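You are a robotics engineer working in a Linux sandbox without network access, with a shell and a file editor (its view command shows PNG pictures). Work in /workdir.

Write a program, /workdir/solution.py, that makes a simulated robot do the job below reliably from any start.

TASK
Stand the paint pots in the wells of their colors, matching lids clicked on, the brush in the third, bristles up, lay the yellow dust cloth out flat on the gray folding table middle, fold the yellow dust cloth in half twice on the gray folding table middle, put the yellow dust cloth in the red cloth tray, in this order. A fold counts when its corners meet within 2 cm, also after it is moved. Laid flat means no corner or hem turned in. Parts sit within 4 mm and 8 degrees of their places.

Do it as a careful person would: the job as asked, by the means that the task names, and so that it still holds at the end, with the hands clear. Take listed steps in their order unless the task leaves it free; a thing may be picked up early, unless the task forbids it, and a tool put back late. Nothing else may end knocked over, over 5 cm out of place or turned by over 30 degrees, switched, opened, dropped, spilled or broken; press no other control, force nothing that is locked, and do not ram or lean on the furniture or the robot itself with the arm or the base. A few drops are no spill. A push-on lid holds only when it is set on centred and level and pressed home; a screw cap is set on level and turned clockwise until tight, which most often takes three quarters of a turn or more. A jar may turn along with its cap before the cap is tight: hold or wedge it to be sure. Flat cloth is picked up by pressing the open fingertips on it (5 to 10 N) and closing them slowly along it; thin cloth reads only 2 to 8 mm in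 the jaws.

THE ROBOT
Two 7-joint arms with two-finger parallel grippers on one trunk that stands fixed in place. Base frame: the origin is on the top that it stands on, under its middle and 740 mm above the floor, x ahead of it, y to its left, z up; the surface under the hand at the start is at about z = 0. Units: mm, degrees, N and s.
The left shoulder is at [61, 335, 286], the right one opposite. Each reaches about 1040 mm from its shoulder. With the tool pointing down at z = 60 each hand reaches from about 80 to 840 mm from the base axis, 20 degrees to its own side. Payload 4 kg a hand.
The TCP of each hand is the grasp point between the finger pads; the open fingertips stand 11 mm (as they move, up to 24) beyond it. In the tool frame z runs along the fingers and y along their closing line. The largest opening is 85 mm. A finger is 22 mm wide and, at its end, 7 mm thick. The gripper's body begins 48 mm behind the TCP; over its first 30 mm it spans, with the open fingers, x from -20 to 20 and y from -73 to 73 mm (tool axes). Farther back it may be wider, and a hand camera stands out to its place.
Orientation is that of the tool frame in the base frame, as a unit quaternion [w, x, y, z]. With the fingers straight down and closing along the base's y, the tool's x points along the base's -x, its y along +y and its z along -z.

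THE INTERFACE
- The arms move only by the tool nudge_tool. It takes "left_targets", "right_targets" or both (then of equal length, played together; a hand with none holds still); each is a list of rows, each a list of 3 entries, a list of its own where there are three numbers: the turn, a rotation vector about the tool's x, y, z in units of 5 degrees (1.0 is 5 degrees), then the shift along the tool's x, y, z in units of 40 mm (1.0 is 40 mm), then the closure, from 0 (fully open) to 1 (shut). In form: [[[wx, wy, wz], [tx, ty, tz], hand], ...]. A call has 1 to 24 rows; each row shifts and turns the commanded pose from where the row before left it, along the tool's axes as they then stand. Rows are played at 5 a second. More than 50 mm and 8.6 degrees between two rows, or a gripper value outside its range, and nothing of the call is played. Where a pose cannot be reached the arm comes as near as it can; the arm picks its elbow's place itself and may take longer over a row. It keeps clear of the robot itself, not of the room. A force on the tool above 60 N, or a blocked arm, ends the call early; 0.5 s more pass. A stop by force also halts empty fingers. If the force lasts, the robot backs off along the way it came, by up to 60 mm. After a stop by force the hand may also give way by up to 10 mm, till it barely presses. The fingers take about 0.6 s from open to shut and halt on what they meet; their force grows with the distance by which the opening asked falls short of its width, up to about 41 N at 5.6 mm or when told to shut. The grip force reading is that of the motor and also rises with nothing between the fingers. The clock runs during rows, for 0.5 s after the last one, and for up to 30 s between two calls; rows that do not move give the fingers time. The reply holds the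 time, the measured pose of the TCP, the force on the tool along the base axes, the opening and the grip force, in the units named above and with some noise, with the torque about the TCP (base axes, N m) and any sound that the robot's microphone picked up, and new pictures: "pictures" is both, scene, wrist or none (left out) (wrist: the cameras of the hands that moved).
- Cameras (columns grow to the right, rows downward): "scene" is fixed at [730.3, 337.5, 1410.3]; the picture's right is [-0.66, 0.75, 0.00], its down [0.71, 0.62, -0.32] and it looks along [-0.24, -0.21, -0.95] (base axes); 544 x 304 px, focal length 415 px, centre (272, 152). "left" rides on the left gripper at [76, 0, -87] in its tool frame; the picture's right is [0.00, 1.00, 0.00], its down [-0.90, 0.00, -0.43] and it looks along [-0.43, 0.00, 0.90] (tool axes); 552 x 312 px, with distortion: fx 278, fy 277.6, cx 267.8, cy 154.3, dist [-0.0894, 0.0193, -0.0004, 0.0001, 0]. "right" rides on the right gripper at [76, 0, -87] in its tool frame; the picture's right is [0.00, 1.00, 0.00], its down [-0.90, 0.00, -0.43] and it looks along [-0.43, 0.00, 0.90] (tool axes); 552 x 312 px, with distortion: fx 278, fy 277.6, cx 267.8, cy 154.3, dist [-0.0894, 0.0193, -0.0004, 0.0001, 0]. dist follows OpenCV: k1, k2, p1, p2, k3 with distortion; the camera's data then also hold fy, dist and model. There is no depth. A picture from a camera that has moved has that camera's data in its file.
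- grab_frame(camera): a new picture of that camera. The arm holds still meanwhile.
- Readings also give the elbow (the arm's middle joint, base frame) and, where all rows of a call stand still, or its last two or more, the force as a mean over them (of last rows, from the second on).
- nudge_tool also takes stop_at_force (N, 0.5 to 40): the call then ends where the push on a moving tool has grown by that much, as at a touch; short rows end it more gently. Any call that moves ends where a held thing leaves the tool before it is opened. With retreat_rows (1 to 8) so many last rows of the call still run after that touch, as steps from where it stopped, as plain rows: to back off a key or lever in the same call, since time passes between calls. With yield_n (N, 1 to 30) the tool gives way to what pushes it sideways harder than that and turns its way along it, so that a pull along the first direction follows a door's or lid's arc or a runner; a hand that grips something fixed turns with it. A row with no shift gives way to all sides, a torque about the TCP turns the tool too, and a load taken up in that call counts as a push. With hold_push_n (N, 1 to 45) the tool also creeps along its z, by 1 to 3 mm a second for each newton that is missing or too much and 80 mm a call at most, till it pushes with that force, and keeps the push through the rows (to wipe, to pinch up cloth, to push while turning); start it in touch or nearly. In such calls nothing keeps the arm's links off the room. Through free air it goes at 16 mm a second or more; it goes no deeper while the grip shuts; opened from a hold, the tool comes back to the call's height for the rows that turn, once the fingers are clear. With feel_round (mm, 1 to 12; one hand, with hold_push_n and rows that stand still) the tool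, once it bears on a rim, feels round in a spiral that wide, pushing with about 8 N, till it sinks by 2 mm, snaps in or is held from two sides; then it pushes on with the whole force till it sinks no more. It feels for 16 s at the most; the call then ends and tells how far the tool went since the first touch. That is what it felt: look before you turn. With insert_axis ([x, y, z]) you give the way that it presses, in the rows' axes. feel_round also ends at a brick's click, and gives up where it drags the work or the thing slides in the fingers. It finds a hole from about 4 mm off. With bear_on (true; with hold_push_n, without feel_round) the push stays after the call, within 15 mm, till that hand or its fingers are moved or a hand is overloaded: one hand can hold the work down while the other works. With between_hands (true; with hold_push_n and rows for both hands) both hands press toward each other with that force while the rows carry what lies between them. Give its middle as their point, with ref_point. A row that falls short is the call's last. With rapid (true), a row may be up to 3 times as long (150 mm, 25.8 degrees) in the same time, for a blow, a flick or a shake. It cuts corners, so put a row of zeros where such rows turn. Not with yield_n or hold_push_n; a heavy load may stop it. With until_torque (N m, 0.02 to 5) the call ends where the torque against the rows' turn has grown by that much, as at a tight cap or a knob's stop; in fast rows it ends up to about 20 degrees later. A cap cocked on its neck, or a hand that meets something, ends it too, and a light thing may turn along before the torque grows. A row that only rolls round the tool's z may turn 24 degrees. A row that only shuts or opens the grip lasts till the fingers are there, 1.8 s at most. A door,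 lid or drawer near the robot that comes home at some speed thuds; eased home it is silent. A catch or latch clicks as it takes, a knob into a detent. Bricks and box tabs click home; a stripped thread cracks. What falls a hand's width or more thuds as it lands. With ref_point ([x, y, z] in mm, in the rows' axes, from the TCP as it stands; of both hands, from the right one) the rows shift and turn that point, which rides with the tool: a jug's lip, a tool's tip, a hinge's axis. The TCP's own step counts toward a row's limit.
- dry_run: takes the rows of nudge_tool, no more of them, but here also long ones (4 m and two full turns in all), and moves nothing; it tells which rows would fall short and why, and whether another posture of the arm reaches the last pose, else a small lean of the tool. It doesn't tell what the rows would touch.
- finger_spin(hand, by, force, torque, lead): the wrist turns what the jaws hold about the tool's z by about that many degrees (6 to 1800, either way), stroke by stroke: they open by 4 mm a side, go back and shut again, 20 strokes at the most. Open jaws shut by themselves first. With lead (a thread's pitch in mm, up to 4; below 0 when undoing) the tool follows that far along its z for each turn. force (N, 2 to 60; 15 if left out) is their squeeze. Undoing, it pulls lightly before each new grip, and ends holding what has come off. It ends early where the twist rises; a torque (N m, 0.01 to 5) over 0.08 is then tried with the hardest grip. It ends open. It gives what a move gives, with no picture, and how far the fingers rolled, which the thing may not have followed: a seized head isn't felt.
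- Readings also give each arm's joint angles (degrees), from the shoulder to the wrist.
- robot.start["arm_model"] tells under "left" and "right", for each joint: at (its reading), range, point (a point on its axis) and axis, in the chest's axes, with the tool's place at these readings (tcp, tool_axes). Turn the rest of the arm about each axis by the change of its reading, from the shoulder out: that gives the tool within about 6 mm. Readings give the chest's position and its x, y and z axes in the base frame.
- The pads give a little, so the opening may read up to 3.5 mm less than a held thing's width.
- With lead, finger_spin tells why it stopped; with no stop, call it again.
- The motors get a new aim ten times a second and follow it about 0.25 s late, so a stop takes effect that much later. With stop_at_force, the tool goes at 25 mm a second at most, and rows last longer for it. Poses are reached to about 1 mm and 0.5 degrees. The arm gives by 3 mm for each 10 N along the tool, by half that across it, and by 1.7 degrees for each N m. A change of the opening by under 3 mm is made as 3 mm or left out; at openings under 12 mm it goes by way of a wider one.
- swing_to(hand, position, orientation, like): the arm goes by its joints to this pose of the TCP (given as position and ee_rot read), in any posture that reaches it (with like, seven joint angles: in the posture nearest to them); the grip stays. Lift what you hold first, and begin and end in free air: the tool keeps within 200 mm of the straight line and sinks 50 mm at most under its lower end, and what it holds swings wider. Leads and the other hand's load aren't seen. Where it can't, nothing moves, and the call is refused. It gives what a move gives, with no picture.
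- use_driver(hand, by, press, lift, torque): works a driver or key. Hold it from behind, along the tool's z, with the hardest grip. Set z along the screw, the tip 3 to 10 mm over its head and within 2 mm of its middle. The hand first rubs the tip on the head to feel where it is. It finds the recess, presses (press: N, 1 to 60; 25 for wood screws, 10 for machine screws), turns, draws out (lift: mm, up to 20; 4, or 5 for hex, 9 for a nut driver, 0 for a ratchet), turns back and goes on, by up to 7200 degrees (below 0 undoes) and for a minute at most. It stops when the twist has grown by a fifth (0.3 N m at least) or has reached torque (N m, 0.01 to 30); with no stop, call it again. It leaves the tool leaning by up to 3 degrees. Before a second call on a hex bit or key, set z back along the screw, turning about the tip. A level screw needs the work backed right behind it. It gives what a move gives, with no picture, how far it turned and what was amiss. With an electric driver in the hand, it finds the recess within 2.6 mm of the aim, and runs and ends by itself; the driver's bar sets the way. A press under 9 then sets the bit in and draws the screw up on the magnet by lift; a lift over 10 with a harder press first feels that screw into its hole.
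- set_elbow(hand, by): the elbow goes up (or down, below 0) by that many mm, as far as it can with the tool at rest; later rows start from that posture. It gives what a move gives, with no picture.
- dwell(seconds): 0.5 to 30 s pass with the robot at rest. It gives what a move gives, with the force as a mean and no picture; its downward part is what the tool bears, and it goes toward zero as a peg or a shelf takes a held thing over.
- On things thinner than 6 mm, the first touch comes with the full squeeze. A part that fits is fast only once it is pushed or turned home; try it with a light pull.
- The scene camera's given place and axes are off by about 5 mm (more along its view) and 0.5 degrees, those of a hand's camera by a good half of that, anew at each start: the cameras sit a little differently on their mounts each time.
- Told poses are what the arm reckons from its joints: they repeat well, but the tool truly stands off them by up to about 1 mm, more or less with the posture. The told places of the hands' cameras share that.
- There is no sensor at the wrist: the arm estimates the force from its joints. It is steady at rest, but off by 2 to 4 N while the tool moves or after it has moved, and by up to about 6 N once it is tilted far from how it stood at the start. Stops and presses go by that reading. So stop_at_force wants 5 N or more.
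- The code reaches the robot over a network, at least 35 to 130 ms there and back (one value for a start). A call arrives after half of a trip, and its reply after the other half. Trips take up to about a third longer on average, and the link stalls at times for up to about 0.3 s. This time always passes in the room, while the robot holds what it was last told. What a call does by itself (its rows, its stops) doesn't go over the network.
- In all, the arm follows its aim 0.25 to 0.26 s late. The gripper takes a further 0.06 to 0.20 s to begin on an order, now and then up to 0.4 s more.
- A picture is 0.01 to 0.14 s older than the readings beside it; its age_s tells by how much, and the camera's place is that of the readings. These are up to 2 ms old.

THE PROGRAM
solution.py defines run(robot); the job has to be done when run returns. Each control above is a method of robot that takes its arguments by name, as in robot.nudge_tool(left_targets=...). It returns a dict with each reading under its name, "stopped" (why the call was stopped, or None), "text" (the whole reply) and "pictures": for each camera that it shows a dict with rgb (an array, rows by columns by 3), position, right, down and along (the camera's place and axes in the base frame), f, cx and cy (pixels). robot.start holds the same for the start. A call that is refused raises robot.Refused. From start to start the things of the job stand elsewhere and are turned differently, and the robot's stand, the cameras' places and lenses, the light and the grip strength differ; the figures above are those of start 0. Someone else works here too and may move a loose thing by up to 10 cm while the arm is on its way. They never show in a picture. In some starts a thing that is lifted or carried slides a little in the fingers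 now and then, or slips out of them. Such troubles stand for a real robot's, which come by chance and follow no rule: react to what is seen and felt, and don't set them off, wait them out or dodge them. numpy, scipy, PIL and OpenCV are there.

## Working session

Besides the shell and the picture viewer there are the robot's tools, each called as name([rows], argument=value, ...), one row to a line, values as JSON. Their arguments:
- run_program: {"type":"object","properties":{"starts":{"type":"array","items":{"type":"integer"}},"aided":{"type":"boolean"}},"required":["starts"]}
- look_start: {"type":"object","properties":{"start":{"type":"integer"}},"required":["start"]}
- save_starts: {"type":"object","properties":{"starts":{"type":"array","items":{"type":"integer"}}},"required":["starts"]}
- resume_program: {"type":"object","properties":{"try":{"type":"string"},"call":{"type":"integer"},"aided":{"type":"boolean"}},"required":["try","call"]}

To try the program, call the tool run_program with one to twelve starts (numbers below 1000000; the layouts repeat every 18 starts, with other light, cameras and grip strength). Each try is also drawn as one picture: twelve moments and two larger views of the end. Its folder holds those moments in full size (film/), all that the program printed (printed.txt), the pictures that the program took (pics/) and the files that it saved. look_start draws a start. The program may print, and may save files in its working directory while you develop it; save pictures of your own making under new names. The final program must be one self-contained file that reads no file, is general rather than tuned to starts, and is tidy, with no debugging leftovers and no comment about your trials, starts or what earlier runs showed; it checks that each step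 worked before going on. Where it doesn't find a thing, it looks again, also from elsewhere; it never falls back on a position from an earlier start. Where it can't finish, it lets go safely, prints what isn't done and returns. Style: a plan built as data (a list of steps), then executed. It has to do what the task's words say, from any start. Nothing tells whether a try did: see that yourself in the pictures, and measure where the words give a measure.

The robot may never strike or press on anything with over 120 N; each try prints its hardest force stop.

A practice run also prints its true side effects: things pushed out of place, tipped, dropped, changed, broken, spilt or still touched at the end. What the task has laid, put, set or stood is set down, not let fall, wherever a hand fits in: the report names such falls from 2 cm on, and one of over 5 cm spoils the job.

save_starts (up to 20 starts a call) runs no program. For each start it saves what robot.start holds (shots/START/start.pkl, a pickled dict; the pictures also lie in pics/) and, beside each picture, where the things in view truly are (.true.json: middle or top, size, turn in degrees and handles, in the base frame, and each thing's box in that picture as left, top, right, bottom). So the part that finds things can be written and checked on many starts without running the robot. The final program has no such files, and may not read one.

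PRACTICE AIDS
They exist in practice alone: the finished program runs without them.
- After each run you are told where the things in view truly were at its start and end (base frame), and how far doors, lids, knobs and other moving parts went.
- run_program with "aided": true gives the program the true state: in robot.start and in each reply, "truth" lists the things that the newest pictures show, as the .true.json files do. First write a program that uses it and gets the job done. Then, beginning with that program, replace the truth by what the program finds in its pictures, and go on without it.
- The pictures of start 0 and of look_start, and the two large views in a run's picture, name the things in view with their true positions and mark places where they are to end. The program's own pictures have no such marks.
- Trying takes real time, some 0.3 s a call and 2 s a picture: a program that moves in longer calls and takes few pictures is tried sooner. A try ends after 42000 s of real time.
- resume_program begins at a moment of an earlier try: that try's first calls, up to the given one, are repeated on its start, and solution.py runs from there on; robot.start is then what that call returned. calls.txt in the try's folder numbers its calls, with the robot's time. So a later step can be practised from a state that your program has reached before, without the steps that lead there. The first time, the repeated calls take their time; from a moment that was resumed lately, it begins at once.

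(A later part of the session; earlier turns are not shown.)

```bash
cd /workdir; cat src/h_work.py
```

```text
# ---------------------------------------------------------------- the steps with the cloth
# A folded cloth's outline is kept in one order. Folded once: an open corner, the two ends of the crease, the other open
# corner. Folded twice: the second crease's open end, the cloth's centre, the first crease's ends, the corners that meet.

HALF, QUARTER = np.array([276.0, 167.0]), np.array([168.0, 139.0])


def ordered(quad, like):
    """The corners of a four-sided figure in the order of those of a like one."""
    orders = [np.roll(quad[::step], shift, 0) for step in (1, -1) for shift in range(4)]
    return min(orders, key=lambda order: ((order - order.mean(0) - like + like.mean(0)) ** 2).sum())


class ClothWork:
    """Spreading, folding and stowing the cloth; each step ends with a look at what it has done."""
    EDGE_COURSE, OVERHANG, FACE_LEAN, TRAY_LEAN = 120.0, 34.0, 70.0, 25.0

    def __init__(self, scene):
        self.scene, self.body, self.handler = scene, scene.body, ClothHandler(scene)
        self.near = None
        self.folds, self.corners, self.floor = 0, None, 0.0     # how often it is folded, and where it lies so
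        self.laid, self.first_fold = None, None                 # the flight that last laid it out, and the next one
        self.shunned = []                                       # grips that have not served: place, radius, what is left of their promise
        self.awkward = []                                       # where it has lain flat but could not be folded
        self.landings = []                                      # where it has been laid in this round
        self.misses, self.rounds, self.creased = 0, 0, False
        self.random = np.random.default_rng(0)

    @property
    def leeway(self):
        """A factor on the limits of the checks. It grows as the time runs out: the camera may be measuring a little off."""
        return float(np.interp(self.body.fatigue, (0.5, 0.8, 0.92), (1, 1.1, 1.35)))

    def see(self, height, corners=None, z=2.0):
        """The cloth from above, whole if it can be had; it is sought all over the table if need be."""
        body, scene, yaw = self.body, self.scene, 0.0
        if corners is not None:
            self.near, yaw = corners.mean(0), np.clip(wrap(box_round(corners)[1] + 90, 180), -60, 60)
        if rows_between(body.right.aim, body.rest_pose(body.right)) > 0.5:
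            body.travel({body.right: body.rest_pose(body.right)})
        spots, sheet = [spot[0] for spot in SURVEY + FURTHER], None
        for attempt in range(len(spots)):
            view = scene.look(self.near, height, yaw, ahead=0.17 * height)
            try:
                sheet = Sheet(view, self.near, z=z)
            except Trouble:
                self.near, height = np.array(spots[attempt], float), 500
                continue
            self.near = sheet.centre
            if sheet.whole or attempt >= 3:
                return sheet
            height, yaw = min(height + 50, 560), (yaw, 30, -30)[attempt]
        raise Trouble("the cloth was not found")

    # ------------------------------------------------------------ spreading

    @staticmethod
    def corner_grip(corner, side, opening=40, inset=12):
        """The pinch near a corner that closes along its first or its second side."""
        along, turn = corner.sides[side], (1, -1)[side]
        angle = np.clip((corner.sides[1] - corner.sides[0]) % 360, 30, 90)
        depth = 30 + 12 / math.tan(math.radians(angle))
        return Grip(corner.xy + heading(along) * depth + heading(along + 90 * turn) * inset, along, opening, 15, slant=45 * turn)

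    def edge_hold(self, grips, span, body):
        """The hold by two points of the cloth's edge. The wider they are apart, the less hangs below them."""
        length = min(np.prod(CLOTH) / (span + 29), CLOTH[0] + 10)
        return Lay(grips, span, length - 49, 30, max(span + 27, CLOTH[1] - 30), body, nearest=230,
                   lean=(Lay.LEAN / 2, Lay.LEAN, Lay.LEAN, Lay.LEAN, -2.5, -2.5), strict=6,
                   then=lambda flight: [self.first_hold(flight.shape, flight)], after=self.staleness)

    def hem_hold(self, corners, opening, inset, deeper):
        """The hold by the hem that lies between the first and the last of these four corners."""
        corners = corners[::int(np.sign(-cv2.contourArea(np.float32(corners), True)))]
        inward = bearing(corners[1] + corners[2] - corners[0] - corners[3])
        a, b = corners[[0, 3]] + heading(inward) * deeper
        grips = [self.corner_grip(Corner(a, (inward - 90, inward)), 1, opening, inset),
                 self.corner_grip(Corner(b, (inward, inward + 90)), 0, opening, inset)]
        return self.edge_hold(grips, CLOTH[int(apart(a, b) < 300)] - 5 - 2 * inset, inward)

    def staleness(self, flight):
        """The cost of laying the cloth where it could not be folded, or just as it has been laid in vain."""
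        awkward = sum(abs(ordered(quad, flight.shape) - flight.shape).max() < 50 for quad in self.awkward)
        repeats = sum(abs(shape - flight.shape).max() < 50 for shape in self.landings)
        return 15 * awkward + 5 * max(0, repeats - 1)

    def corner_holds(self, sheet, luck):
        """Ways to hang the cloth by a hem or by one corner, each with its promise, the most promising first."""
        holds = []
        for (worth, a, b, length), sides in itertools.product(sheet.hems(), ((1, 0), (0, 0), (1, 1))):
            grips, askew = [self.corner_grip(a, sides[0]), self.corner_grip(b, sides[1])], sides != (1, 0)
            holds.append((worth * 0.45 ** askew, self.edge_hold(grips, length - 29 - 18 * askew, bearing(b.xy - a.xy) + 90)))
        for corner, side in itertools.product(sheet.corners()[:6], (0, 1)):
            grip = self.corner_grip(corner, side)
            holds.append((0.005 + 0.03 * corner.trust,
                          Lay([grip], 0, math.hypot(*CLOTH) - 45, 30, 200, grip.heading + grip.slant, stray=3, nearest=280)))
        holds = [(worth * self.random.uniform(luck, 1) * math.prod(
            left for grip in hold.grips for xy, radius, left in self.shunned if apart(grip.xy, xy) < radius), hold) for worth, hold in holds]
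        return sorted(holds, key=lambda pair: -pair[0])

    def spread(self, sheet, luck):
        """Lifts the cloth and lays it down anew; gives its corners as they are meant to lie, or None."""
        handler, least, flight = self.handler, math.inf, None
        for worth, hold in self.corner_holds(sheet, luck):
            doubt = -25 * math.log(worth + 1e-9)
            if doubt + 8 > least:
                break
            option = handler.plan(hold)
            if option and doubt + option.cost < least:
                least, flight = doubt + option.cost, option
        if not flight:
            raise Trouble("no corner of the cloth can be reached")
        return self.lay(flight, 9)

    def lay(self, flight, force, thickest=math.inf):
        """Makes a flight that lays the cloth out. A hem that proves short, or is held twice running, had better trail next."""
        grips, held = list(flight.grips.values()), self.handler.pinch(flight, force)
        missed = (held < 1.6) | (held > thickest)
        if missed.any():
            self.shunned += [(grip.xy, 15, 0.25) for grip, miss in zip(grips, missed) if miss]
            return self.handler.put_back(flight, grips[0].opening + 2)
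        again = self.laid and all(min(apart(grip.xy, corner) for corner in self.laid.shape[:2]) < 70 for grip in grips)
        self.folds, self.floor, self.laid = 0, 0.0, flight
        self.handler.glide(flight)
        self.landings.append(flight.shape)
        self.handler.set_down(flight)
        ends = [keys[-1] for keys in flight.keys.values()]
        short = apart(ends[0], ends[-1]) < flight.hold.span - 14
        self.shunned = [(corner, 70, 0.5) for corner in flight.shape[:2] if again or short]
        return flight.shape

    def unfold(self, sheet, attempt):
        """Opens a fold that is not true. A small, light pinch takes the top layer alone."""
        corners, opening, force = ordered(sheet.quad(), self.corners), 36 + 2 * attempt, 7 + attempt
        if self.folds == 1 and attempt < 2:
            flight = self.handler.plan(self.hem_hold(corners, opening, 16, 3))
            if flight and flight.cost < 35:
                return self.lay(flight, force, 3.6)
        if self.folds == 1:
            place, inward = corners[[0, 3]].mean(0), unit(corners[1] - corners[0])
        else:
            place, inward = corners[0] + unit(corners[3] - corners[0]) * (70 if self.floor else 45), unit(corners[1] - corners[0])
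        grip = Grip(place + inward * ((31, 46, 38)[attempt % 3] + 8 * self.floor), bearing(inward), opening, height=2 + self.floor, slant=0.0)
        flight = self.handler.plan(Lay([grip], 0, 340, 40, 200, grip.heading, stray=3, nearest=280))
        return flight and self.lay(flight, force)

    def stretch_side(self, ends, lack):
        """Stretches a line between two corners, or else as much of it as can be reached from the end that was last held."""
        held = np.array([bool(self.laid) and min(apart(end, xy) for xy in self.laid.shape[:2]) < 80 for end in ends])
        moves = np.outer((-1, 1), unit(ends[1] - ends[0]) * (lack + 10))
        for cuts in np.array([(0, 0), (0, 0.28), (0.28, 0), (0, 0.52), (0.52, 0)]):
            spots = ends + (ends[::-1] - ends) * cuts[:, None]
            shares = (1 + 4 * (held & (cuts == 0))) * np.clip((self.handler.room(spots + moves) - 10) / 15, 0.01, 1)
            if (held.all() or not (cuts * held).any()) and self.handler.stretch(spots, moves * shares[:, None] / shares.sum()):
                return True
        return False

    def draw_taut(self, sheet):
        """Stretches the sides or the diagonals that fall short the most; tells whether it could."""
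        spots, groups = sheet.slack()
        groups.sort(key=lambda group: 6 * ((0, 2) in group) - max(group.values()))
        return any(any([self.stretch_side(spots[list(pair)], lack) for pair, lack in group.items() if lack > 5]) for group in groups)

    def stroke_tips(self, tips, least):
        """Strokes out the corners that stand up or lie turned over; tells whether there were any."""
        return any([self.handler.stroke(xy, outward, 2 * max(flaw, 9) + 10) for xy, outward, flaw in tips if flaw >= least])

    def turning_holds(self, quad, corner):
        """The holds that turn most of the cloth over and leave this corner uncovered."""
        for way, share in ((1, 0.74), (1, 0.63), (-1, 0.68)):
            step = way * (-1) ** corner
            near, far = quad.take(corner + step * np.array([(0, -1), (1, 2)]), 0, mode="wrap")
            yield self.middle_hold(*near + (far - near) * share, 2 * share * apart(near[0], far[0]), (14, 14), 46.0,
                                   lean=(-10, -20), strict=30, stray=4, nearest=230, rear=FORBIDDEN * unit(far[0] - near[0]),
                                   then=lambda flight: [self.hem_hold(flight.shape[[3, 0, 1, 2]], 40, 14, 6)])

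    def turn_over(self, sheet):
        """Opens a tip that lies turned under: the cloth is turned over, the tip stroked out, and the cloth laid by that hem."""
        flights = map(self.handler.plan, self.turning_holds(sheet.quad(), int(np.argmax(sheet.strays()[1]))))
        flight = next((flight for flight in flights if flight and flight.cost < 40), None)
        if not flight:
            return None
        if self.handler.pinch(flight, 9).min() < 1.6:
            return self.handler.put_back(flight, 48)
        self.handler.glide(flight)
        self.handler.let_go(flight)
        sheet = self.see(480, flight.shape)
        corners = ordered(sheet.quad(), flight.shape)[[3, 0, 1, 2]]
        if self.stroke_tips([tip for tip in sheet.tips() if min(apart(tip[0], corners[i]) for i in (0, 3)) < 1], 6):
            corners = ordered(self.see(480, corners).quad(), corners)
        flight = self.handler.plan(self.hem_hold(corners, 40, 14, 6))
        return self.lay(flight, 9) if flight else corners

    def smooth(self, sheet, limits):
        """Draws a cloth that lies nearly open taut and strokes its tips out, while that helps; gives the last look."""
        lacks, stroked = [math.inf], False
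        while sheet.fits(CLOTH, 75, 60, 26, 45) and not sheet.fits(CLOTH, *limits):
            lack = sheet.flaws(CLOTH)[:3].sum()
            if len(lacks) < 3 and lack < lacks[-1] - 5 and not sheet.fits(CLOTH, *limits[:3], 45) and self.draw_taut(sheet):
                lacks.append(lack)
            elif not stroked and sheet.fits(CLOTH, *limits[:3] + 2, 36) and self.stroke_tips(sheet.loose_tips(), limits[3]):
                stroked = True
            else:
                break
            sheet = self.see(480, sheet.quad())
        return sheet

    def lay_flat(self):
        scene, shape = self.scene, self.corners if self.folds else None
        scene.heap, self.shunned, self.landings = [], [], []
        self.near = scene.middle + (40, -30) if self.near is None else self.near
        scene.tray.find(scene.look(scene.tray.xy, 400, -20, ahead=60))
        for attempt in range(14):
            sheet = self.see(480, shape, 2 + self.floor)
            limits = np.add((18, 12, 8, 6) if self.creased else (7.5, 10, 7.5, 5.8), np.clip(attempt - 5, 0, 3) * 0.7)
            sheet = self.smooth(sheet, limits)
            if self.handler.outside(sheet.quad()) < 0.3 and sheet.fits(CLOTH, *limits):
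                self.first_fold = self.handler.plan(self.first_hold(sheet.quad(), self.laid))
                if self.first_fold and self.first_fold.cost < FORBIDDEN / 2:
                    return
                self.awkward.append(sheet.quad())
            if self.body.fatigue > 1:
                break
            if self.folds and sheet.folded and attempt < 4:
                shape = self.unfold(sheet, attempt)
                continue
            curled = sheet.fits(CLOTH, 22, 16, 14, 36) and sheet.strays()[1].max() > 8.5
            shape = self.turn_over(sheet) if curled else None
            shape = self.spread(sheet, 1.0 if attempt < 2 else 0.4) if shape is None else shape
        raise Trouble("the cloth does not come to lie flat")

    # ------------------------------------------------------------ folding

    @staticmethod
    def middle_hold(a, b, length, insets, opening, **how):
        """The hold by the two ends of a line across the middle of a cloth of this length."""
        line = unit(b - a)
        grips = [Grip(xy, bearing(line) + 90, opening, upright=7) for xy in (a + line * insets[0], b - line * insets[1])]
        return Hold(grips, apart(a, b) - sum(insets) - 2, (length - opening) / 2, opening / 2 - 4, apart(a, b), **how)

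    def first_hold(self, corners, laid):
        """The hold by the middles of the long sides. The hem that the cloth was laid out by had better come underneath."""
        def second_holds(flight):
            half = flight.shape[[3, 0, 1, 2]]
            return [self.second_hold(spun(half - half.mean(0), turn) + half.mean(0) - (abs(turn) * 1.5, 0)) for turn in (0, -5, 5)]

        corners = np.roll(corners, -int(apart(corners[1], corners[2]) > apart(corners[0], corners[1])), 0)
        inset = (14, 17, 12)[self.misses % 3]
        return self.middle_hold(corners[:2].mean(0), corners[2:].mean(0), CLOTH[0], (inset, inset), 46.0, lean=(-15, -34, -38),
                                bias=1.0, clockwise=0.12, rear=-5 * heading(laid.course) if laid else np.zeros(2), then=second_holds)

    def second_hold(self, half):
        """The hold by the middles of the open side and of the crease. Wide open fingers gather both layers.

        The half that leads comes underneath and falls a little short; the bias makes up for that."""
        def turn_to_edge(flight):
            corners = self.landed_quarter(flight)
            return (wrap(self.EDGE_COURSE - bearing(corners[3] - corners[1])) / 110) ** 2

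        a, b = half[[0, 3]].mean(0), half[1:3].mean(0)
        insets = (36, 16)[self.rounds % 2], 14
        return self.middle_hold(a, b, CLOTH[1], insets, FULL_OPEN, lean=(-12, -24, -34, -38, -38, -38, -38),
                                bias=3.5, rear=-5 * across(unit(b - a)), after=turn_to_edge)

    @staticmethod
    def landed_quarter(flight):
        open_end = flight.part(-1)[0][0]
        first = apart(open_end, flight.shape[0]) < apart(open_end, flight.shape[1])
        return flight.shape[[0, 1, 2, 3] if first else [1, 0, 3, 2]]

    def wings(self, flight):
        """What each hand's camera sees of the pinched cloth: for the leading and the trailing side, how far it reaches."""
        return np.array([wings(self.scene.shoot(hand), hand, flight.ahead) for hand in flight.keys])

    def fold_once(self):
        flight = self.first_fold
        held, reaches = self.handler.pinch(flight, 9), self.wings(flight)
        if held.min() < 1.9 or np.any(abs(reaches[:, 0] - reaches[:, 1]) > 16):
            self.misses += 1
            self.handler.put_back(flight, 80)
            raise Trouble("the middles of the cloth's sides could not be taken")
        self.handler.glide(flight)
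        self.handler.let_go(flight)
        self.check_half(flight.shape[[3, 0, 1, 2]], 1.5)

    def check_half(self, corners, leeway):
        """Looks at the cloth that is folded once: a layer that stands out makes it too long, or spoils its outline."""
        sheet = self.see(360, corners)
        self.folds, self.corners = 1, ordered(sheet.quad(), corners)
        first, _, second, open_side = side_lengths(self.corners)
        if max(abs(open_side - HALF[0]), abs(first - second)) > 9.2 * leeway \
                or not sheet.fits(HALF, *np.multiply((14, 14, 5.5, 10), leeway)):
            raise Trouble("the first fold is not true")

    def press_crease(self):
        a, b = self.corners[1:3]
        line, outward = unit(b - a), unit(a + b - self.corners[0] - self.corners[3])
        self.handler.pat(np.linspace(a + line * 13, b - line * 13, round(apart(a, b) / 28)) - outward * 7, outward)
        self.creased = True
        self.check_half(self.corners, self.leeway)

    def fold_again(self):
        flight = self.handler.plan(self.second_hold(self.corners))
        if not flight:
            raise Trouble("no way to fold the cloth again")
        self.rounds += 1
        held = self.handler.pinch(flight, 14)
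        if held.min() < 2.3 or held.max() > 9.5:
            self.handler.put_back(flight, FULL_OPEN)
            raise Trouble("both layers of the cloth could not be taken")
        self.handler.glide(flight)
        self.handler.let_go(flight)
        if not self.lies_folded(self.landed_quarter(flight), (10, 8, 7, 9.5), 6):
            raise Trouble("the second fold is not true")

    def lies_folded(self, corners, limits, bluntest):
        """Looks at the cloth that is folded twice: its outline must be true, pointed and smooth where the corners meet."""
        sheet = self.see(260, corners, 3 + self.floor)
        self.folds, self.corners = 2, ordered(sheet.quad(), corners)
        meeting, _, blunt = min(sheet.tips(), key=lambda tip: apart(tip[0], self.corners[3]))
        flaws = np.r_[sheet.flaws(QUARTER), blunt, sheet.roughness(meeting, 60, 13)]
        return bool(np.all(flaws < np.r_[limits, bluntest, 2.9] * self.leeway))

    # ------------------------------------------------------------ into the tray

    @property
    def edge(self):
        return self.scene.middle[1] + HALF_TABLE[1]

    def slide_to_edge(self):
        """Slides the folded cloth till the corners that meet stand out over the table's left edge."""
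        shape = self.corners - self.corners[3]
        shape = spun(shape, self.EDGE_COURSE - bearing(-shape[1]))
        for short in (14 * (self.corners[3, 1] < self.edge), 0, 0, 0):
            goal = shape + (400, self.edge + self.OVERHANG - short)
            self.handler.drag(self.corners, goal)
            quad = ordered(self.see(260, goal, 3).quad(), goal)
            self.corners = spun(shape - shape[1], bearing(quad[0] - quad[1] + quad[3] - quad[2])
                                - bearing(shape[0] - shape[1] + shape[3] - shape[2])) + quad[1]
            if abs(self.corners[3, 1] - self.edge - self.OVERHANG) < 4:
                return
        raise Trouble("the cloth did not come to the table's edge")

    def tray_flight(self):
        """The hand's keys from the grip on the corners that meet, over the table and down into the tray."""
        tray, corners, hand = self.scene.tray, self.corners, self.body.left
        outward = unit(corners[3] - corners[1])
        facing, grip = bearing(outward), corners[3] - outward * (corners[3, 1] - self.edge - 11 * abs(outward[0]) - 4) / outward[1]
        drop, slant = apart(grip, corners[1]), wrap(facing - bearing(corners[3] - corners[2]))
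        ways, costs = [], []
        for turn, side, hanging, landing in itertools.product(range(4), (-90, 90), (20, 32, 44), (self.TRAY_LEAN, 16)):
            yaw = tray.yaw + 90 * turn
            course = facing + wrap(yaw + slant - facing)
            ahead, slack = heading(course), (np.roll(tray.INSIDE, turn) - QUARTER) / 2
            end = tray.xy + ahead * (drop - math.hypot(*QUARTER) / 2) \
                - spun((slack - np.minimum(20, slack)) * np.sign(heading(slant)), yaw)
            rise = ((0, 4, self.FACE_LEAN), (5, 50, self.FACE_LEAN - 15), (50, 160, 40), (110, drop + 125, 20))
            glide = ((drop + 26, drop + 125, hanging), (drop + 26, drop + 50, hanging), (drop - 6, drop + 2, hanging),
                     (drop / 2 - 16, drop / 2 + 4, (hanging + landing) / 2), (18, 38, landing), (0, 12, landing))
            ways.append([tip_pose(grip - outward * back, z, facing + side, -outward * lean) for back, z, lean in rise]
                        + [tip_pose(end - ahead * back, z, course + side, -ahead * lean) for back, z, lean in glide])
            costs.append(abs(hanging - 30) / 20 + (self.TRAY_LEAN - landing) / 2 + turn % 2)
        costs = self.body.rate({hand: np.array(ways)}) + costs
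        if costs.min() >= FORBIDDEN:
            raise Trouble("no way into the tray")
        return np.array(ways[np.argmin(costs)]), outward

    def take_corners(self):
        """Takes the four corners at the table's edge; gives the keys into the tray, and the way outward at the edge."""
        home = self.corners
        try:
            for _ in range(2):
                self.slide_to_edge()
                keys, outward = self.tray_flight()
                if self.handler.take_edge(keys[0], outward):
                    return keys, outward
            raise Trouble("the fingers did not take all four layers")
        except Trouble:
            self.handler.drag(self.corners, home)
            self.corners = home
            raise

    def stow(self):
        body, hand, tray = self.body, self.body.left, self.scene.tray
        tray.find(self.scene.look(tray.xy, 400, -20, ahead=60))
        keys, outward = self.take_corners()
        body.play_out(Path(hand).through([keys[1:3]], 110).through([keys[3:5]], 190).through([keys[5:6]], 120).wait(5))
        body.play_out(Path(hand).through([keys[6:8]], 130).through([keys[8:]], 80).wait(1))
        self.handler.slip_out()
        self.floor, turn = tray.FLOOR, bearing(tip_of(keys[-1])[:2] - tip_of(keys[5])[:2]) - bearing(outward)
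        if not self.lies_folded(spun(self.corners - self.corners.mean(0), turn) + tray.xy, (12, 12, 8, 14.5), 13.5):
            raise Trouble("the cloth does not lie folded in the tray")
```

```bash
cd /workdir
cat src/f_sheet.py; sed -n 1,60p src/c_sight.py; cat runs/034_start300/pics/980_left.json; ls runs/034_start308/pics | grep png | sort -n | tr '\n' ' '
```

```text
# ---------------------------------------------------------------- seeing the cloth

CLOTH = np.array([333.0, 272.0])


def fit_line(points):
    """A point on the line through these points, its direction, and how far they stray from it."""
    dx, dy, x, y = cv2.fitLine(np.float32(points), cv2.DIST_HUBER, 0.7, 0.01, 0.01)[:, 0].astype(float)
    along = np.array([dx, dy]) * np.sign(np.array([dx, dy]) @ (points[-1] - points[0]))
    return np.array([x, y]), along, float(np.std((points - (x, y)) @ across(along)))


def crossing(first, second):
    normal = across(second[1])
    return first[0] + first[1] * ((second[0] - first[0]) @ normal) / (first[1] @ normal + 1e-9)


def side_lengths(corners):
    return np.linalg.norm(np.roll(corners, -1, 0) - corners, axis=1)


def is_yellow(colours):
    red, blue = colours[..., 1], colours[..., 2]
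    return (blue < -0.52) & (red < 0.6) & (red < -0.45 * blue)


def wings(view, hand, line):
    """How far a cloth that is pinched across its middle reaches along a line and against it."""
    tip, out, aside, reaches = tip_of(hand.pose)[:2], np.arange(40.0, 190), np.arange(-44.0, 45, 2), []
    for way in (line, -line):
        places = tip + out[:, None] * way + aside[:, None, None] * across(line)
        colours, seen = view.at(np.dstack([places, np.full(places.shape[:2], 3.0)]))
        cloth = opened(is_yellow(colours) & seen, 1)
        ends = [out[row].max() for row in cloth if row.sum() > 50]
        reaches.append(np.percentile(ends, 92) if len(ends) > 4 else math.nan)
    return reaches


@dataclasses.dataclass(eq=False)
class Corner:
    """A point of the outline that may be one of the cloth's corners."""
    xy: np.ndarray
    sides: tuple                # the headings in which the outline leaves it, anticlockwise and clockwise
    index: int = 0
    trust: float = 1.0


class Sheet:
    """The cloth as one picture shows it from above: its outline runs anticlockwise, a point to each mm."""

    def __init__(self, view, near, reach=330, z=2.0):
        self.grid, colours, seen = view.plan(z, near, reach, 1.0)
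        self.shade = colours[..., 0]
        red, blue = colours[..., 1], colours[..., 2]
        yellow = is_yellow(colours) & seen
        sheen = (blue < -0.27) & (red < -0.5 * blue) & (red > 0) & (self.shade > 0) & seen
        sheen &= closed(yellow, 12) | closed(yellow | opened(sheen & ~yellow, 4), 5)
        found = blobs(opened(closed(yellow | sheen, 2), 2), 2500)
        if not found:
            raise Trouble("the cloth is not in sight")
        self.mask = ndimage.binary_fill_holes(found[0])
        border = max(cv2.findContours(self.mask.astype(np.uint8), cv2.RETR_EXTERNAL, cv2.CHAIN_APPROX_NONE)[0], key=len)[:, 0]
        self.whole = ndimage.minimum_filter(seen, 9, mode="constant")[border[:, 1], border[:, 0]].mean() > 0.985
        points = ndimage.gaussian_filter1d(self.grid[border[:, 1], border[:, 0]], 1.5, axis=0, mode="wrap")
        points = points[::int(np.sign(cv2.contourArea(np.float32(points), True)))]
        run = np.r_[0, np.cumsum(np.linalg.norm(np.diff(points, axis=0), axis=1))]
        self.outline = np.array([np.interp(np.arange(run[-1]), run, column) for column in points.T]).T
        self.area, self.centre = float(self.mask.sum()), self.grid[self.mask].mean(0)

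    def stretch(self, first, last):
        return self.outline.take(np.arange(first, last), 0, mode="wrap")

    def quad(self):
        """The four-sided figure that fits the outline; its first side is a long one."""
        box = rectangle(*box_round(self.outline))[::-1]
        box = np.roll(box, int(apart(box[0], box[1]) < apart(box[1], box[2])), 0)
        lines = []
        for a, b in zip(box, np.roll(box, -1, 0)):
            along, depth = ((self.outline - a) @ np.c_[unit(b - a), across(unit(b - a))]).T
            mine = (depth < 45) & (along > 14) & (along < apart(a, b) - 14)
            lines.append(fit_line(self.outline[mine][np.argsort(along[mine])]) if mine.sum() > 20 else (a, unit(b - a)))
        return np.array([crossing(lines[i - 1], lines[i]) for i in range(4)])

    def strays(self):
        """How far the outline strays from its four-sided figure, in mm: along the sides, and at each corner."""
        quad = self.quad()
        sides = np.array([block(a, b, 0, 0) for a, b in zip(quad, np.roll(quad, 1, 0))])
        reach, off = np.linalg.norm(self.outline[:, None] - quad, axis=2), plan_gap(self.outline, sides).min(1)
        near = reach <= np.clip(1.7 * reach.min(0), 30, 60)
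        return off[~near.any(1)].max(initial=0), np.maximum(reach.min(0) - 2, (off[:, None] * near).max(0))

    def tips(self):
        """For each corner of its four-sided figure: its place, the way outward from it, and how much of it is missing."""
        quad = self.quad()
        return [(xy, unit(unit(xy - a) + unit(xy - b)), flaw)
                for xy, a, b, flaw in zip(quad, np.roll(quad, 1, 0), np.roll(quad, -1, 0), self.strays()[1])]

    def loose_tips(self):
        """Its tips, but for those that are plainly missing where the cloth is smooth: they lie turned under."""
        return [(xy, outward, flaw) for xy, outward, flaw in self.tips() if flaw < 10 or self.roughness(xy, 2 * flaw + 22) > 1.45]

    def slack(self):
        """A spot just inside each corner; and for the long sides, the short ones and the diagonals, how much each pair lacks."""
        places, quad = self.grid[self.depths > 13], self.quad()
        spots = np.array([places[np.argmax(places @ outward)] for _, outward, _ in self.tips()])
        groups = (((0, 1), (2, 3)), (1, 0)), (((1, 2), (3, 0)), (0, 1)), (((0, 2), (1, 3)), (1, 1))
        return spots, [{(i, j): max(np.linalg.norm(CLOTH * sides) - apart(quad[i], quad[j]),
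                                    np.linalg.norm((CLOTH - 31) * sides) - apart(spots[i], spots[j])) for i, j in pairs}
                       for pairs, sides in groups]

    def flaws(self, size):
        """How far the outline is from a rectangle of this size, in mm: in length, in width, along its sides, at its corners."""
        along, corners = self.strays()
        return np.r_[abs(side_lengths(self.quad()).reshape(2, 2) - size).max(0), along, corners.max()]

    def fits(self, size, *limits):
        return bool(np.all(self.flaws(size) < limits))

    @property
    def folded(self):
        """Whether it is small and square like a cloth that is folded."""
        return self.area < 0.6 * np.prod(CLOTH) and self.area > 0.88 * np.prod(box_round(self.outline)[2:])

    def slopes(self):
        return 100 * np.hypot(*np.gradient(cv2.GaussianBlur(self.shade, (0, 0), 1.8)))

    def depths(self):
        """For each cell: how far inside the outline it lies."""
        return cv2.distanceTransform(self.mask.astype(np.uint8), cv2.DIST_L2, 3)

    def roughness(self, xy, radius, margin=4):
        """The steepest changes of shade on the cloth round a place, in per cent for each mm."""
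        inside = self.depths > margin
        slopes = self.slopes[inside][np.linalg.norm(self.grid[inside] - xy, axis=1) < radius]
        return float(np.percentile(slopes, 97)) if len(slopes) else math.inf

    def corners(self):
        """The outline's points that look most like a corner lying flat: sharp, square, straight-sided and smooth."""
        before, after = (np.roll(self.outline, step, 0) - self.outline for step in (14, -14))
        angles = np.degrees(np.arctan2(after[:, 0] * before[:, 1] - after[:, 1] * before[:, 0], (after * before).sum(1))) % 360
        corners = []
        for i in np.flatnonzero((angles == ndimage.minimum_filter1d(angles, 41, mode="wrap")) & (angles < 135)):
            first, second = fit_line(self.stretch(i - 30, i - 4)), fit_line(self.stretch(i + 5, i + 31))
            angle = 180 - wrap(bearing(second[1]) - bearing(first[1]))
            blunt = min(apart(crossing(first, second), self.outline[i]), 8.0)
            inward = bearing(second[1] - first[1])
            doubt = ((angle - 90) / 22) ** 2 + (max(0.0, blunt - 2) / 2.5) ** 2 + ((first[2] + second[2]) / 1.2) ** 2 \
                + min(3.0, (self.roughness(self.outline[i], 42) / 2.5) ** 2)
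            corners.append(Corner(self.outline[i] - heading(inward) * min(blunt, 2.5),
                                  (bearing(second[1]), bearing(-first[1])), i, math.exp(-doubt / 2)))
        return sorted(corners, key=lambda corner: -corner.trust)

    def hem_end(self, index, last):
        """A plain point of the outline, to stand in for the first or the last corner of a hem."""
        along = bearing(fit_line(self.stretch(index - 15, index + 16))[1]) + 90 * last
        return Corner(self.outline[index % len(self.outline)], (along, along + 90), index, 0.04)

    def hems(self):
        """Stretches of the outline that may each be one hem: how likely that is, its two ends, and its true length."""
        corners, round_it, hems = self.corners()[:6], len(self.outline), []
        pairs = list(itertools.permutations(corners, 2))
        for corner in corners[:3]:
            pairs += [(corner, self.hem_end(corner.index + 220, True)), (self.hem_end(corner.index - 220, False), corner)]
        sides = (self.quad() - np.roll(self.quad(), 1, 0)) * (self.area > 0.65 * np.prod(CLOTH))
        before, after = (np.roll(self.outline, step, 0) for step in (40, -40))
        chords = (after - before) / np.linalg.norm(after - before, axis=1, keepdims=True)
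        dents = ((self.outline - before) * chords[:, ::-1] * [-1, 1]).sum(1)
        for a, b in pairs:
            gap, length = apart(a.xy, b.xy), (b.index - a.index) % round_it
            if gap < 110 or length > 420:
                continue
            side = CLOTH[int(length < 305 and abs(sides @ unit(b.xy - a.xy)).max() < 292)]
            dent = max(0.0, dents.take(np.arange(a.index + 25, a.index + length - 25), mode="wrap").max() - 3)
            between = max([0.0] + [corner.trust for corner in corners if 20 < (corner.index - a.index) % round_it < length - 20])
            worth = math.sqrt(max(a.trust, 0.005) * max(b.trust, 0.005)) * min(1.0, length / 200) ** 2 \
                + 0.3 * math.exp(-((gap - side) / 16) ** 2) * (length < gap * 1.04 and a in corners and b in corners)
            worth *= (1.0 if side == CLOTH[1] else 0.6 * math.exp(-(max(0, length - 345) / 30) ** 2)) \
                / (1 + (dent / 9) ** 2) / (1 + (between / 0.25) ** 2)
            hems.append((worth, a, b, side if min(a.trust, b.trust) > 0.1 and length > 160 else min(side, length)))
        return [hem for hem in hems if hem[3] > 210]


# ---------------------------------------------------------------- pictures
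# A colour is three logarithms, taken against the table's own gray: brightness, red over green, blue over green.

PALETTE = {name: (np.array(mean), np.array(spread)) for name, (mean, spread) in {
    "table": ((-0.05, 0.0, 0.0), (0.4, 0.04, 0.04)),
    "white": ((0.2, 0.02, -0.02), (0.4, 0.06, 0.06)),
    "shadow": ((-0.7, 0.0, -0.08), (0.27, 0.3, 0.3)),
    "green": ((-0.35, -0.26, -0.22), (0.5, 0.09, 0.1)),
    "cream": ((0.25, 0.08, -0.15), (0.4, 0.05, 0.06)),
    "wood": ((-0.68, 0.31, -0.21), (0.35, 0.1, 0.09)),
    "handle": ((-0.15, 0.26, -0.48), (0.4, 0.09, 0.15)),
    "bristles": ((-0.85, 0.18, -0.18), (0.4, 0.07, 0.08)),
    "red": ((-0.6, 0.98, -0.25), (0.6, 0.28, 0.2)),
    "yellow": ((-0.4, 0.24, -1.3), (1.0, 0.12, 0.38))}.items()}


def likeness(colours, name):
    mean, spread = PALETTE[name]
    return np.exp(-0.25 * ((((colours - mean) / spread) ** 2).sum(-1)) ** 1.5 / 2)


def sample(image, pixels):
    """The picture's values at these columns and rows."""
    count = pixels.size // 2
    table = np.resize(np.float32(pixels), (count // 256 + 1, 256, 2))
    values = cv2.remap(image, table, None, cv2.INTER_LINEAR, borderMode=cv2.BORDER_CONSTANT)
    return values.reshape((-1,) + image.shape[2:])[:count].reshape(pixels.shape[:-1] + image.shape[2:])


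class View:
    """A picture of a hand's camera. The mount is how the camera is truly turned (degrees) and shifted."""

    def __init__(self, picture, opening, mount, gray):
        self.told_place = np.array(picture["position"], float)
        self.told_axes = Rotation.from_matrix(np.array([picture[axis] for axis in ("right", "down", "along")]).T).as_matrix()
        self.focal = np.array([picture["f"], picture.get("fy", picture["f"])])
        self.centre = np.array([picture["cx"], picture["cy"]])
        self.dist = np.array(picture.get("dist", np.zeros(5)), float)
        self.rgb = cv2.GaussianBlur(picture["rgb"].astype(np.float32), (0, 0), 0.7)
        self.mount(mount)
        self.balance(gray)
        self.clear = self.past_fingers(opening)

    def mount(self, mount):
        self.axes = self.told_axes @ Rotation.from_rotvec(mount[:3], degrees=True).as_matrix()
        self.place = self.told_place + self.told_axes @ mount[3:]

    def balance(self, gray):
        self.light = self.rgb / np.float32(gray)
        logs = np.log(self.light + 0.02)
        self.colours = np.dstack([logs[..., 1], logs[..., 0] - logs[..., 1], logs[..., 2] - logs[..., 1]])

    def past_fingers(self, opening):
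        """1 where neither the picture's border nor the camera's own hand is in the way."""
        clear = np.zeros(self.rgb.shape[:2], np.uint8)
        clear[2:-2, 2:-2] = 1
        tip, half = tip_reach(opening), opening / 2
        c, s = heading(CAMERA_TILT)
{"position": [253.4, 100.7, 479.8], "right": [0.4194, -0.9078, -0.008], "down": [-0.9078, -0.4194, 0.003], "along": [-0.0061, 0.0061, -1.0], "f": 278.0, "cx": 267.8, "cy": 154.3, "fy": 277.6, "dist": [-0.0894, 0.0193, -0.0004, 0.0001, 0], "model": "radial", "age_s": 0.054}000_left.png 000_right.png 000_scene.png 005_left.png 009_left.png 012_left.png 017_left.png 021_left.png 026_left.png 030_left.png 032_left.png 035_left.png 038_left.png 042_left.png 050_left.png 053_left.png 055_left.png 059_left.png 062_left.png 070_left.png 073_left.png 075_left.png 079_left.png 083_left.png 095_left.png 097_left.png 100_left.png 103_left.png 107_left.png 119_left.png 121_left.png 123_left.png 127_left.png 130_left.png 137_left.png 141_left.png 144_left.png 180_left.png 183_left.png 216_left.png 219_left.png 228_right.png 229_left.png 239_left.png 266_left.png 291_left.png 294_left.png 298_left.png 301_left.png 322_left.png 349_left.png 380_left.png 388_right.png 389_left.png 399_left.png 426_left.png 446_left.png 449_left.png 453_left.png 456_left.png 477_left.png 504_left.png 536_left.png 540_left.png 566_left.png 569_left.png 580_left.png 583_left.png 602_left.png 606_left.png 609_left.png 644_left.png 647_left.png 659_left.png 662_left.png 674_left.png 677_left.png 686_right.png 687_left.png 696_left.png 722_left.png 751_left.png 754_left.png 758_left.png 761_left.png 782_left.png 801_left.png 835_left.png 864_left.png 889_left.png 907_left.png 935_left.png 946_left.png 977_left.png 980_left.png 998_left.png 1001_left.png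 1028_left.png 1031_left.png 1047_left.png 1050_left.png 1078_left.png 1081_left.png 1092_left.png 1119_left.png 1123_left.png 1127_left.png 1141_left.png 1142_right.png 1154_left.png 1186_left.png 1206_left.png 1209_left.png 1213_left.png 1216_left.png 1235_left.png 1262_left.png 1265_left.png 1292_left.png 1295_left.png 1305_left.png 1308_left.png 1311_left.png 1323_left.png 1326_left.png 1330_left.png 1355_left.png 1358_left.png 1382_left.png 1385_left.png 1404_left.png 1407_left.png 1426_left.png 1430_left.png 1454_left.png 1457_left.png 1477_left.png 1481_left.png 1497_left.png 1510_left.png 1535_left.png 1538_left.png 1546_right.png 1547_left.png 1556_left.png 1582_left.png 1602_left.png 1606_left.png 1609_left.png 1637_left.png 1663_left.png 1688_left.png 1691_left.png 1695_left.png 1714_left.png 1717_left.png 1721_left.png 1738_left.png 1750_left.png 1777_left.png 1788_left.png 
```

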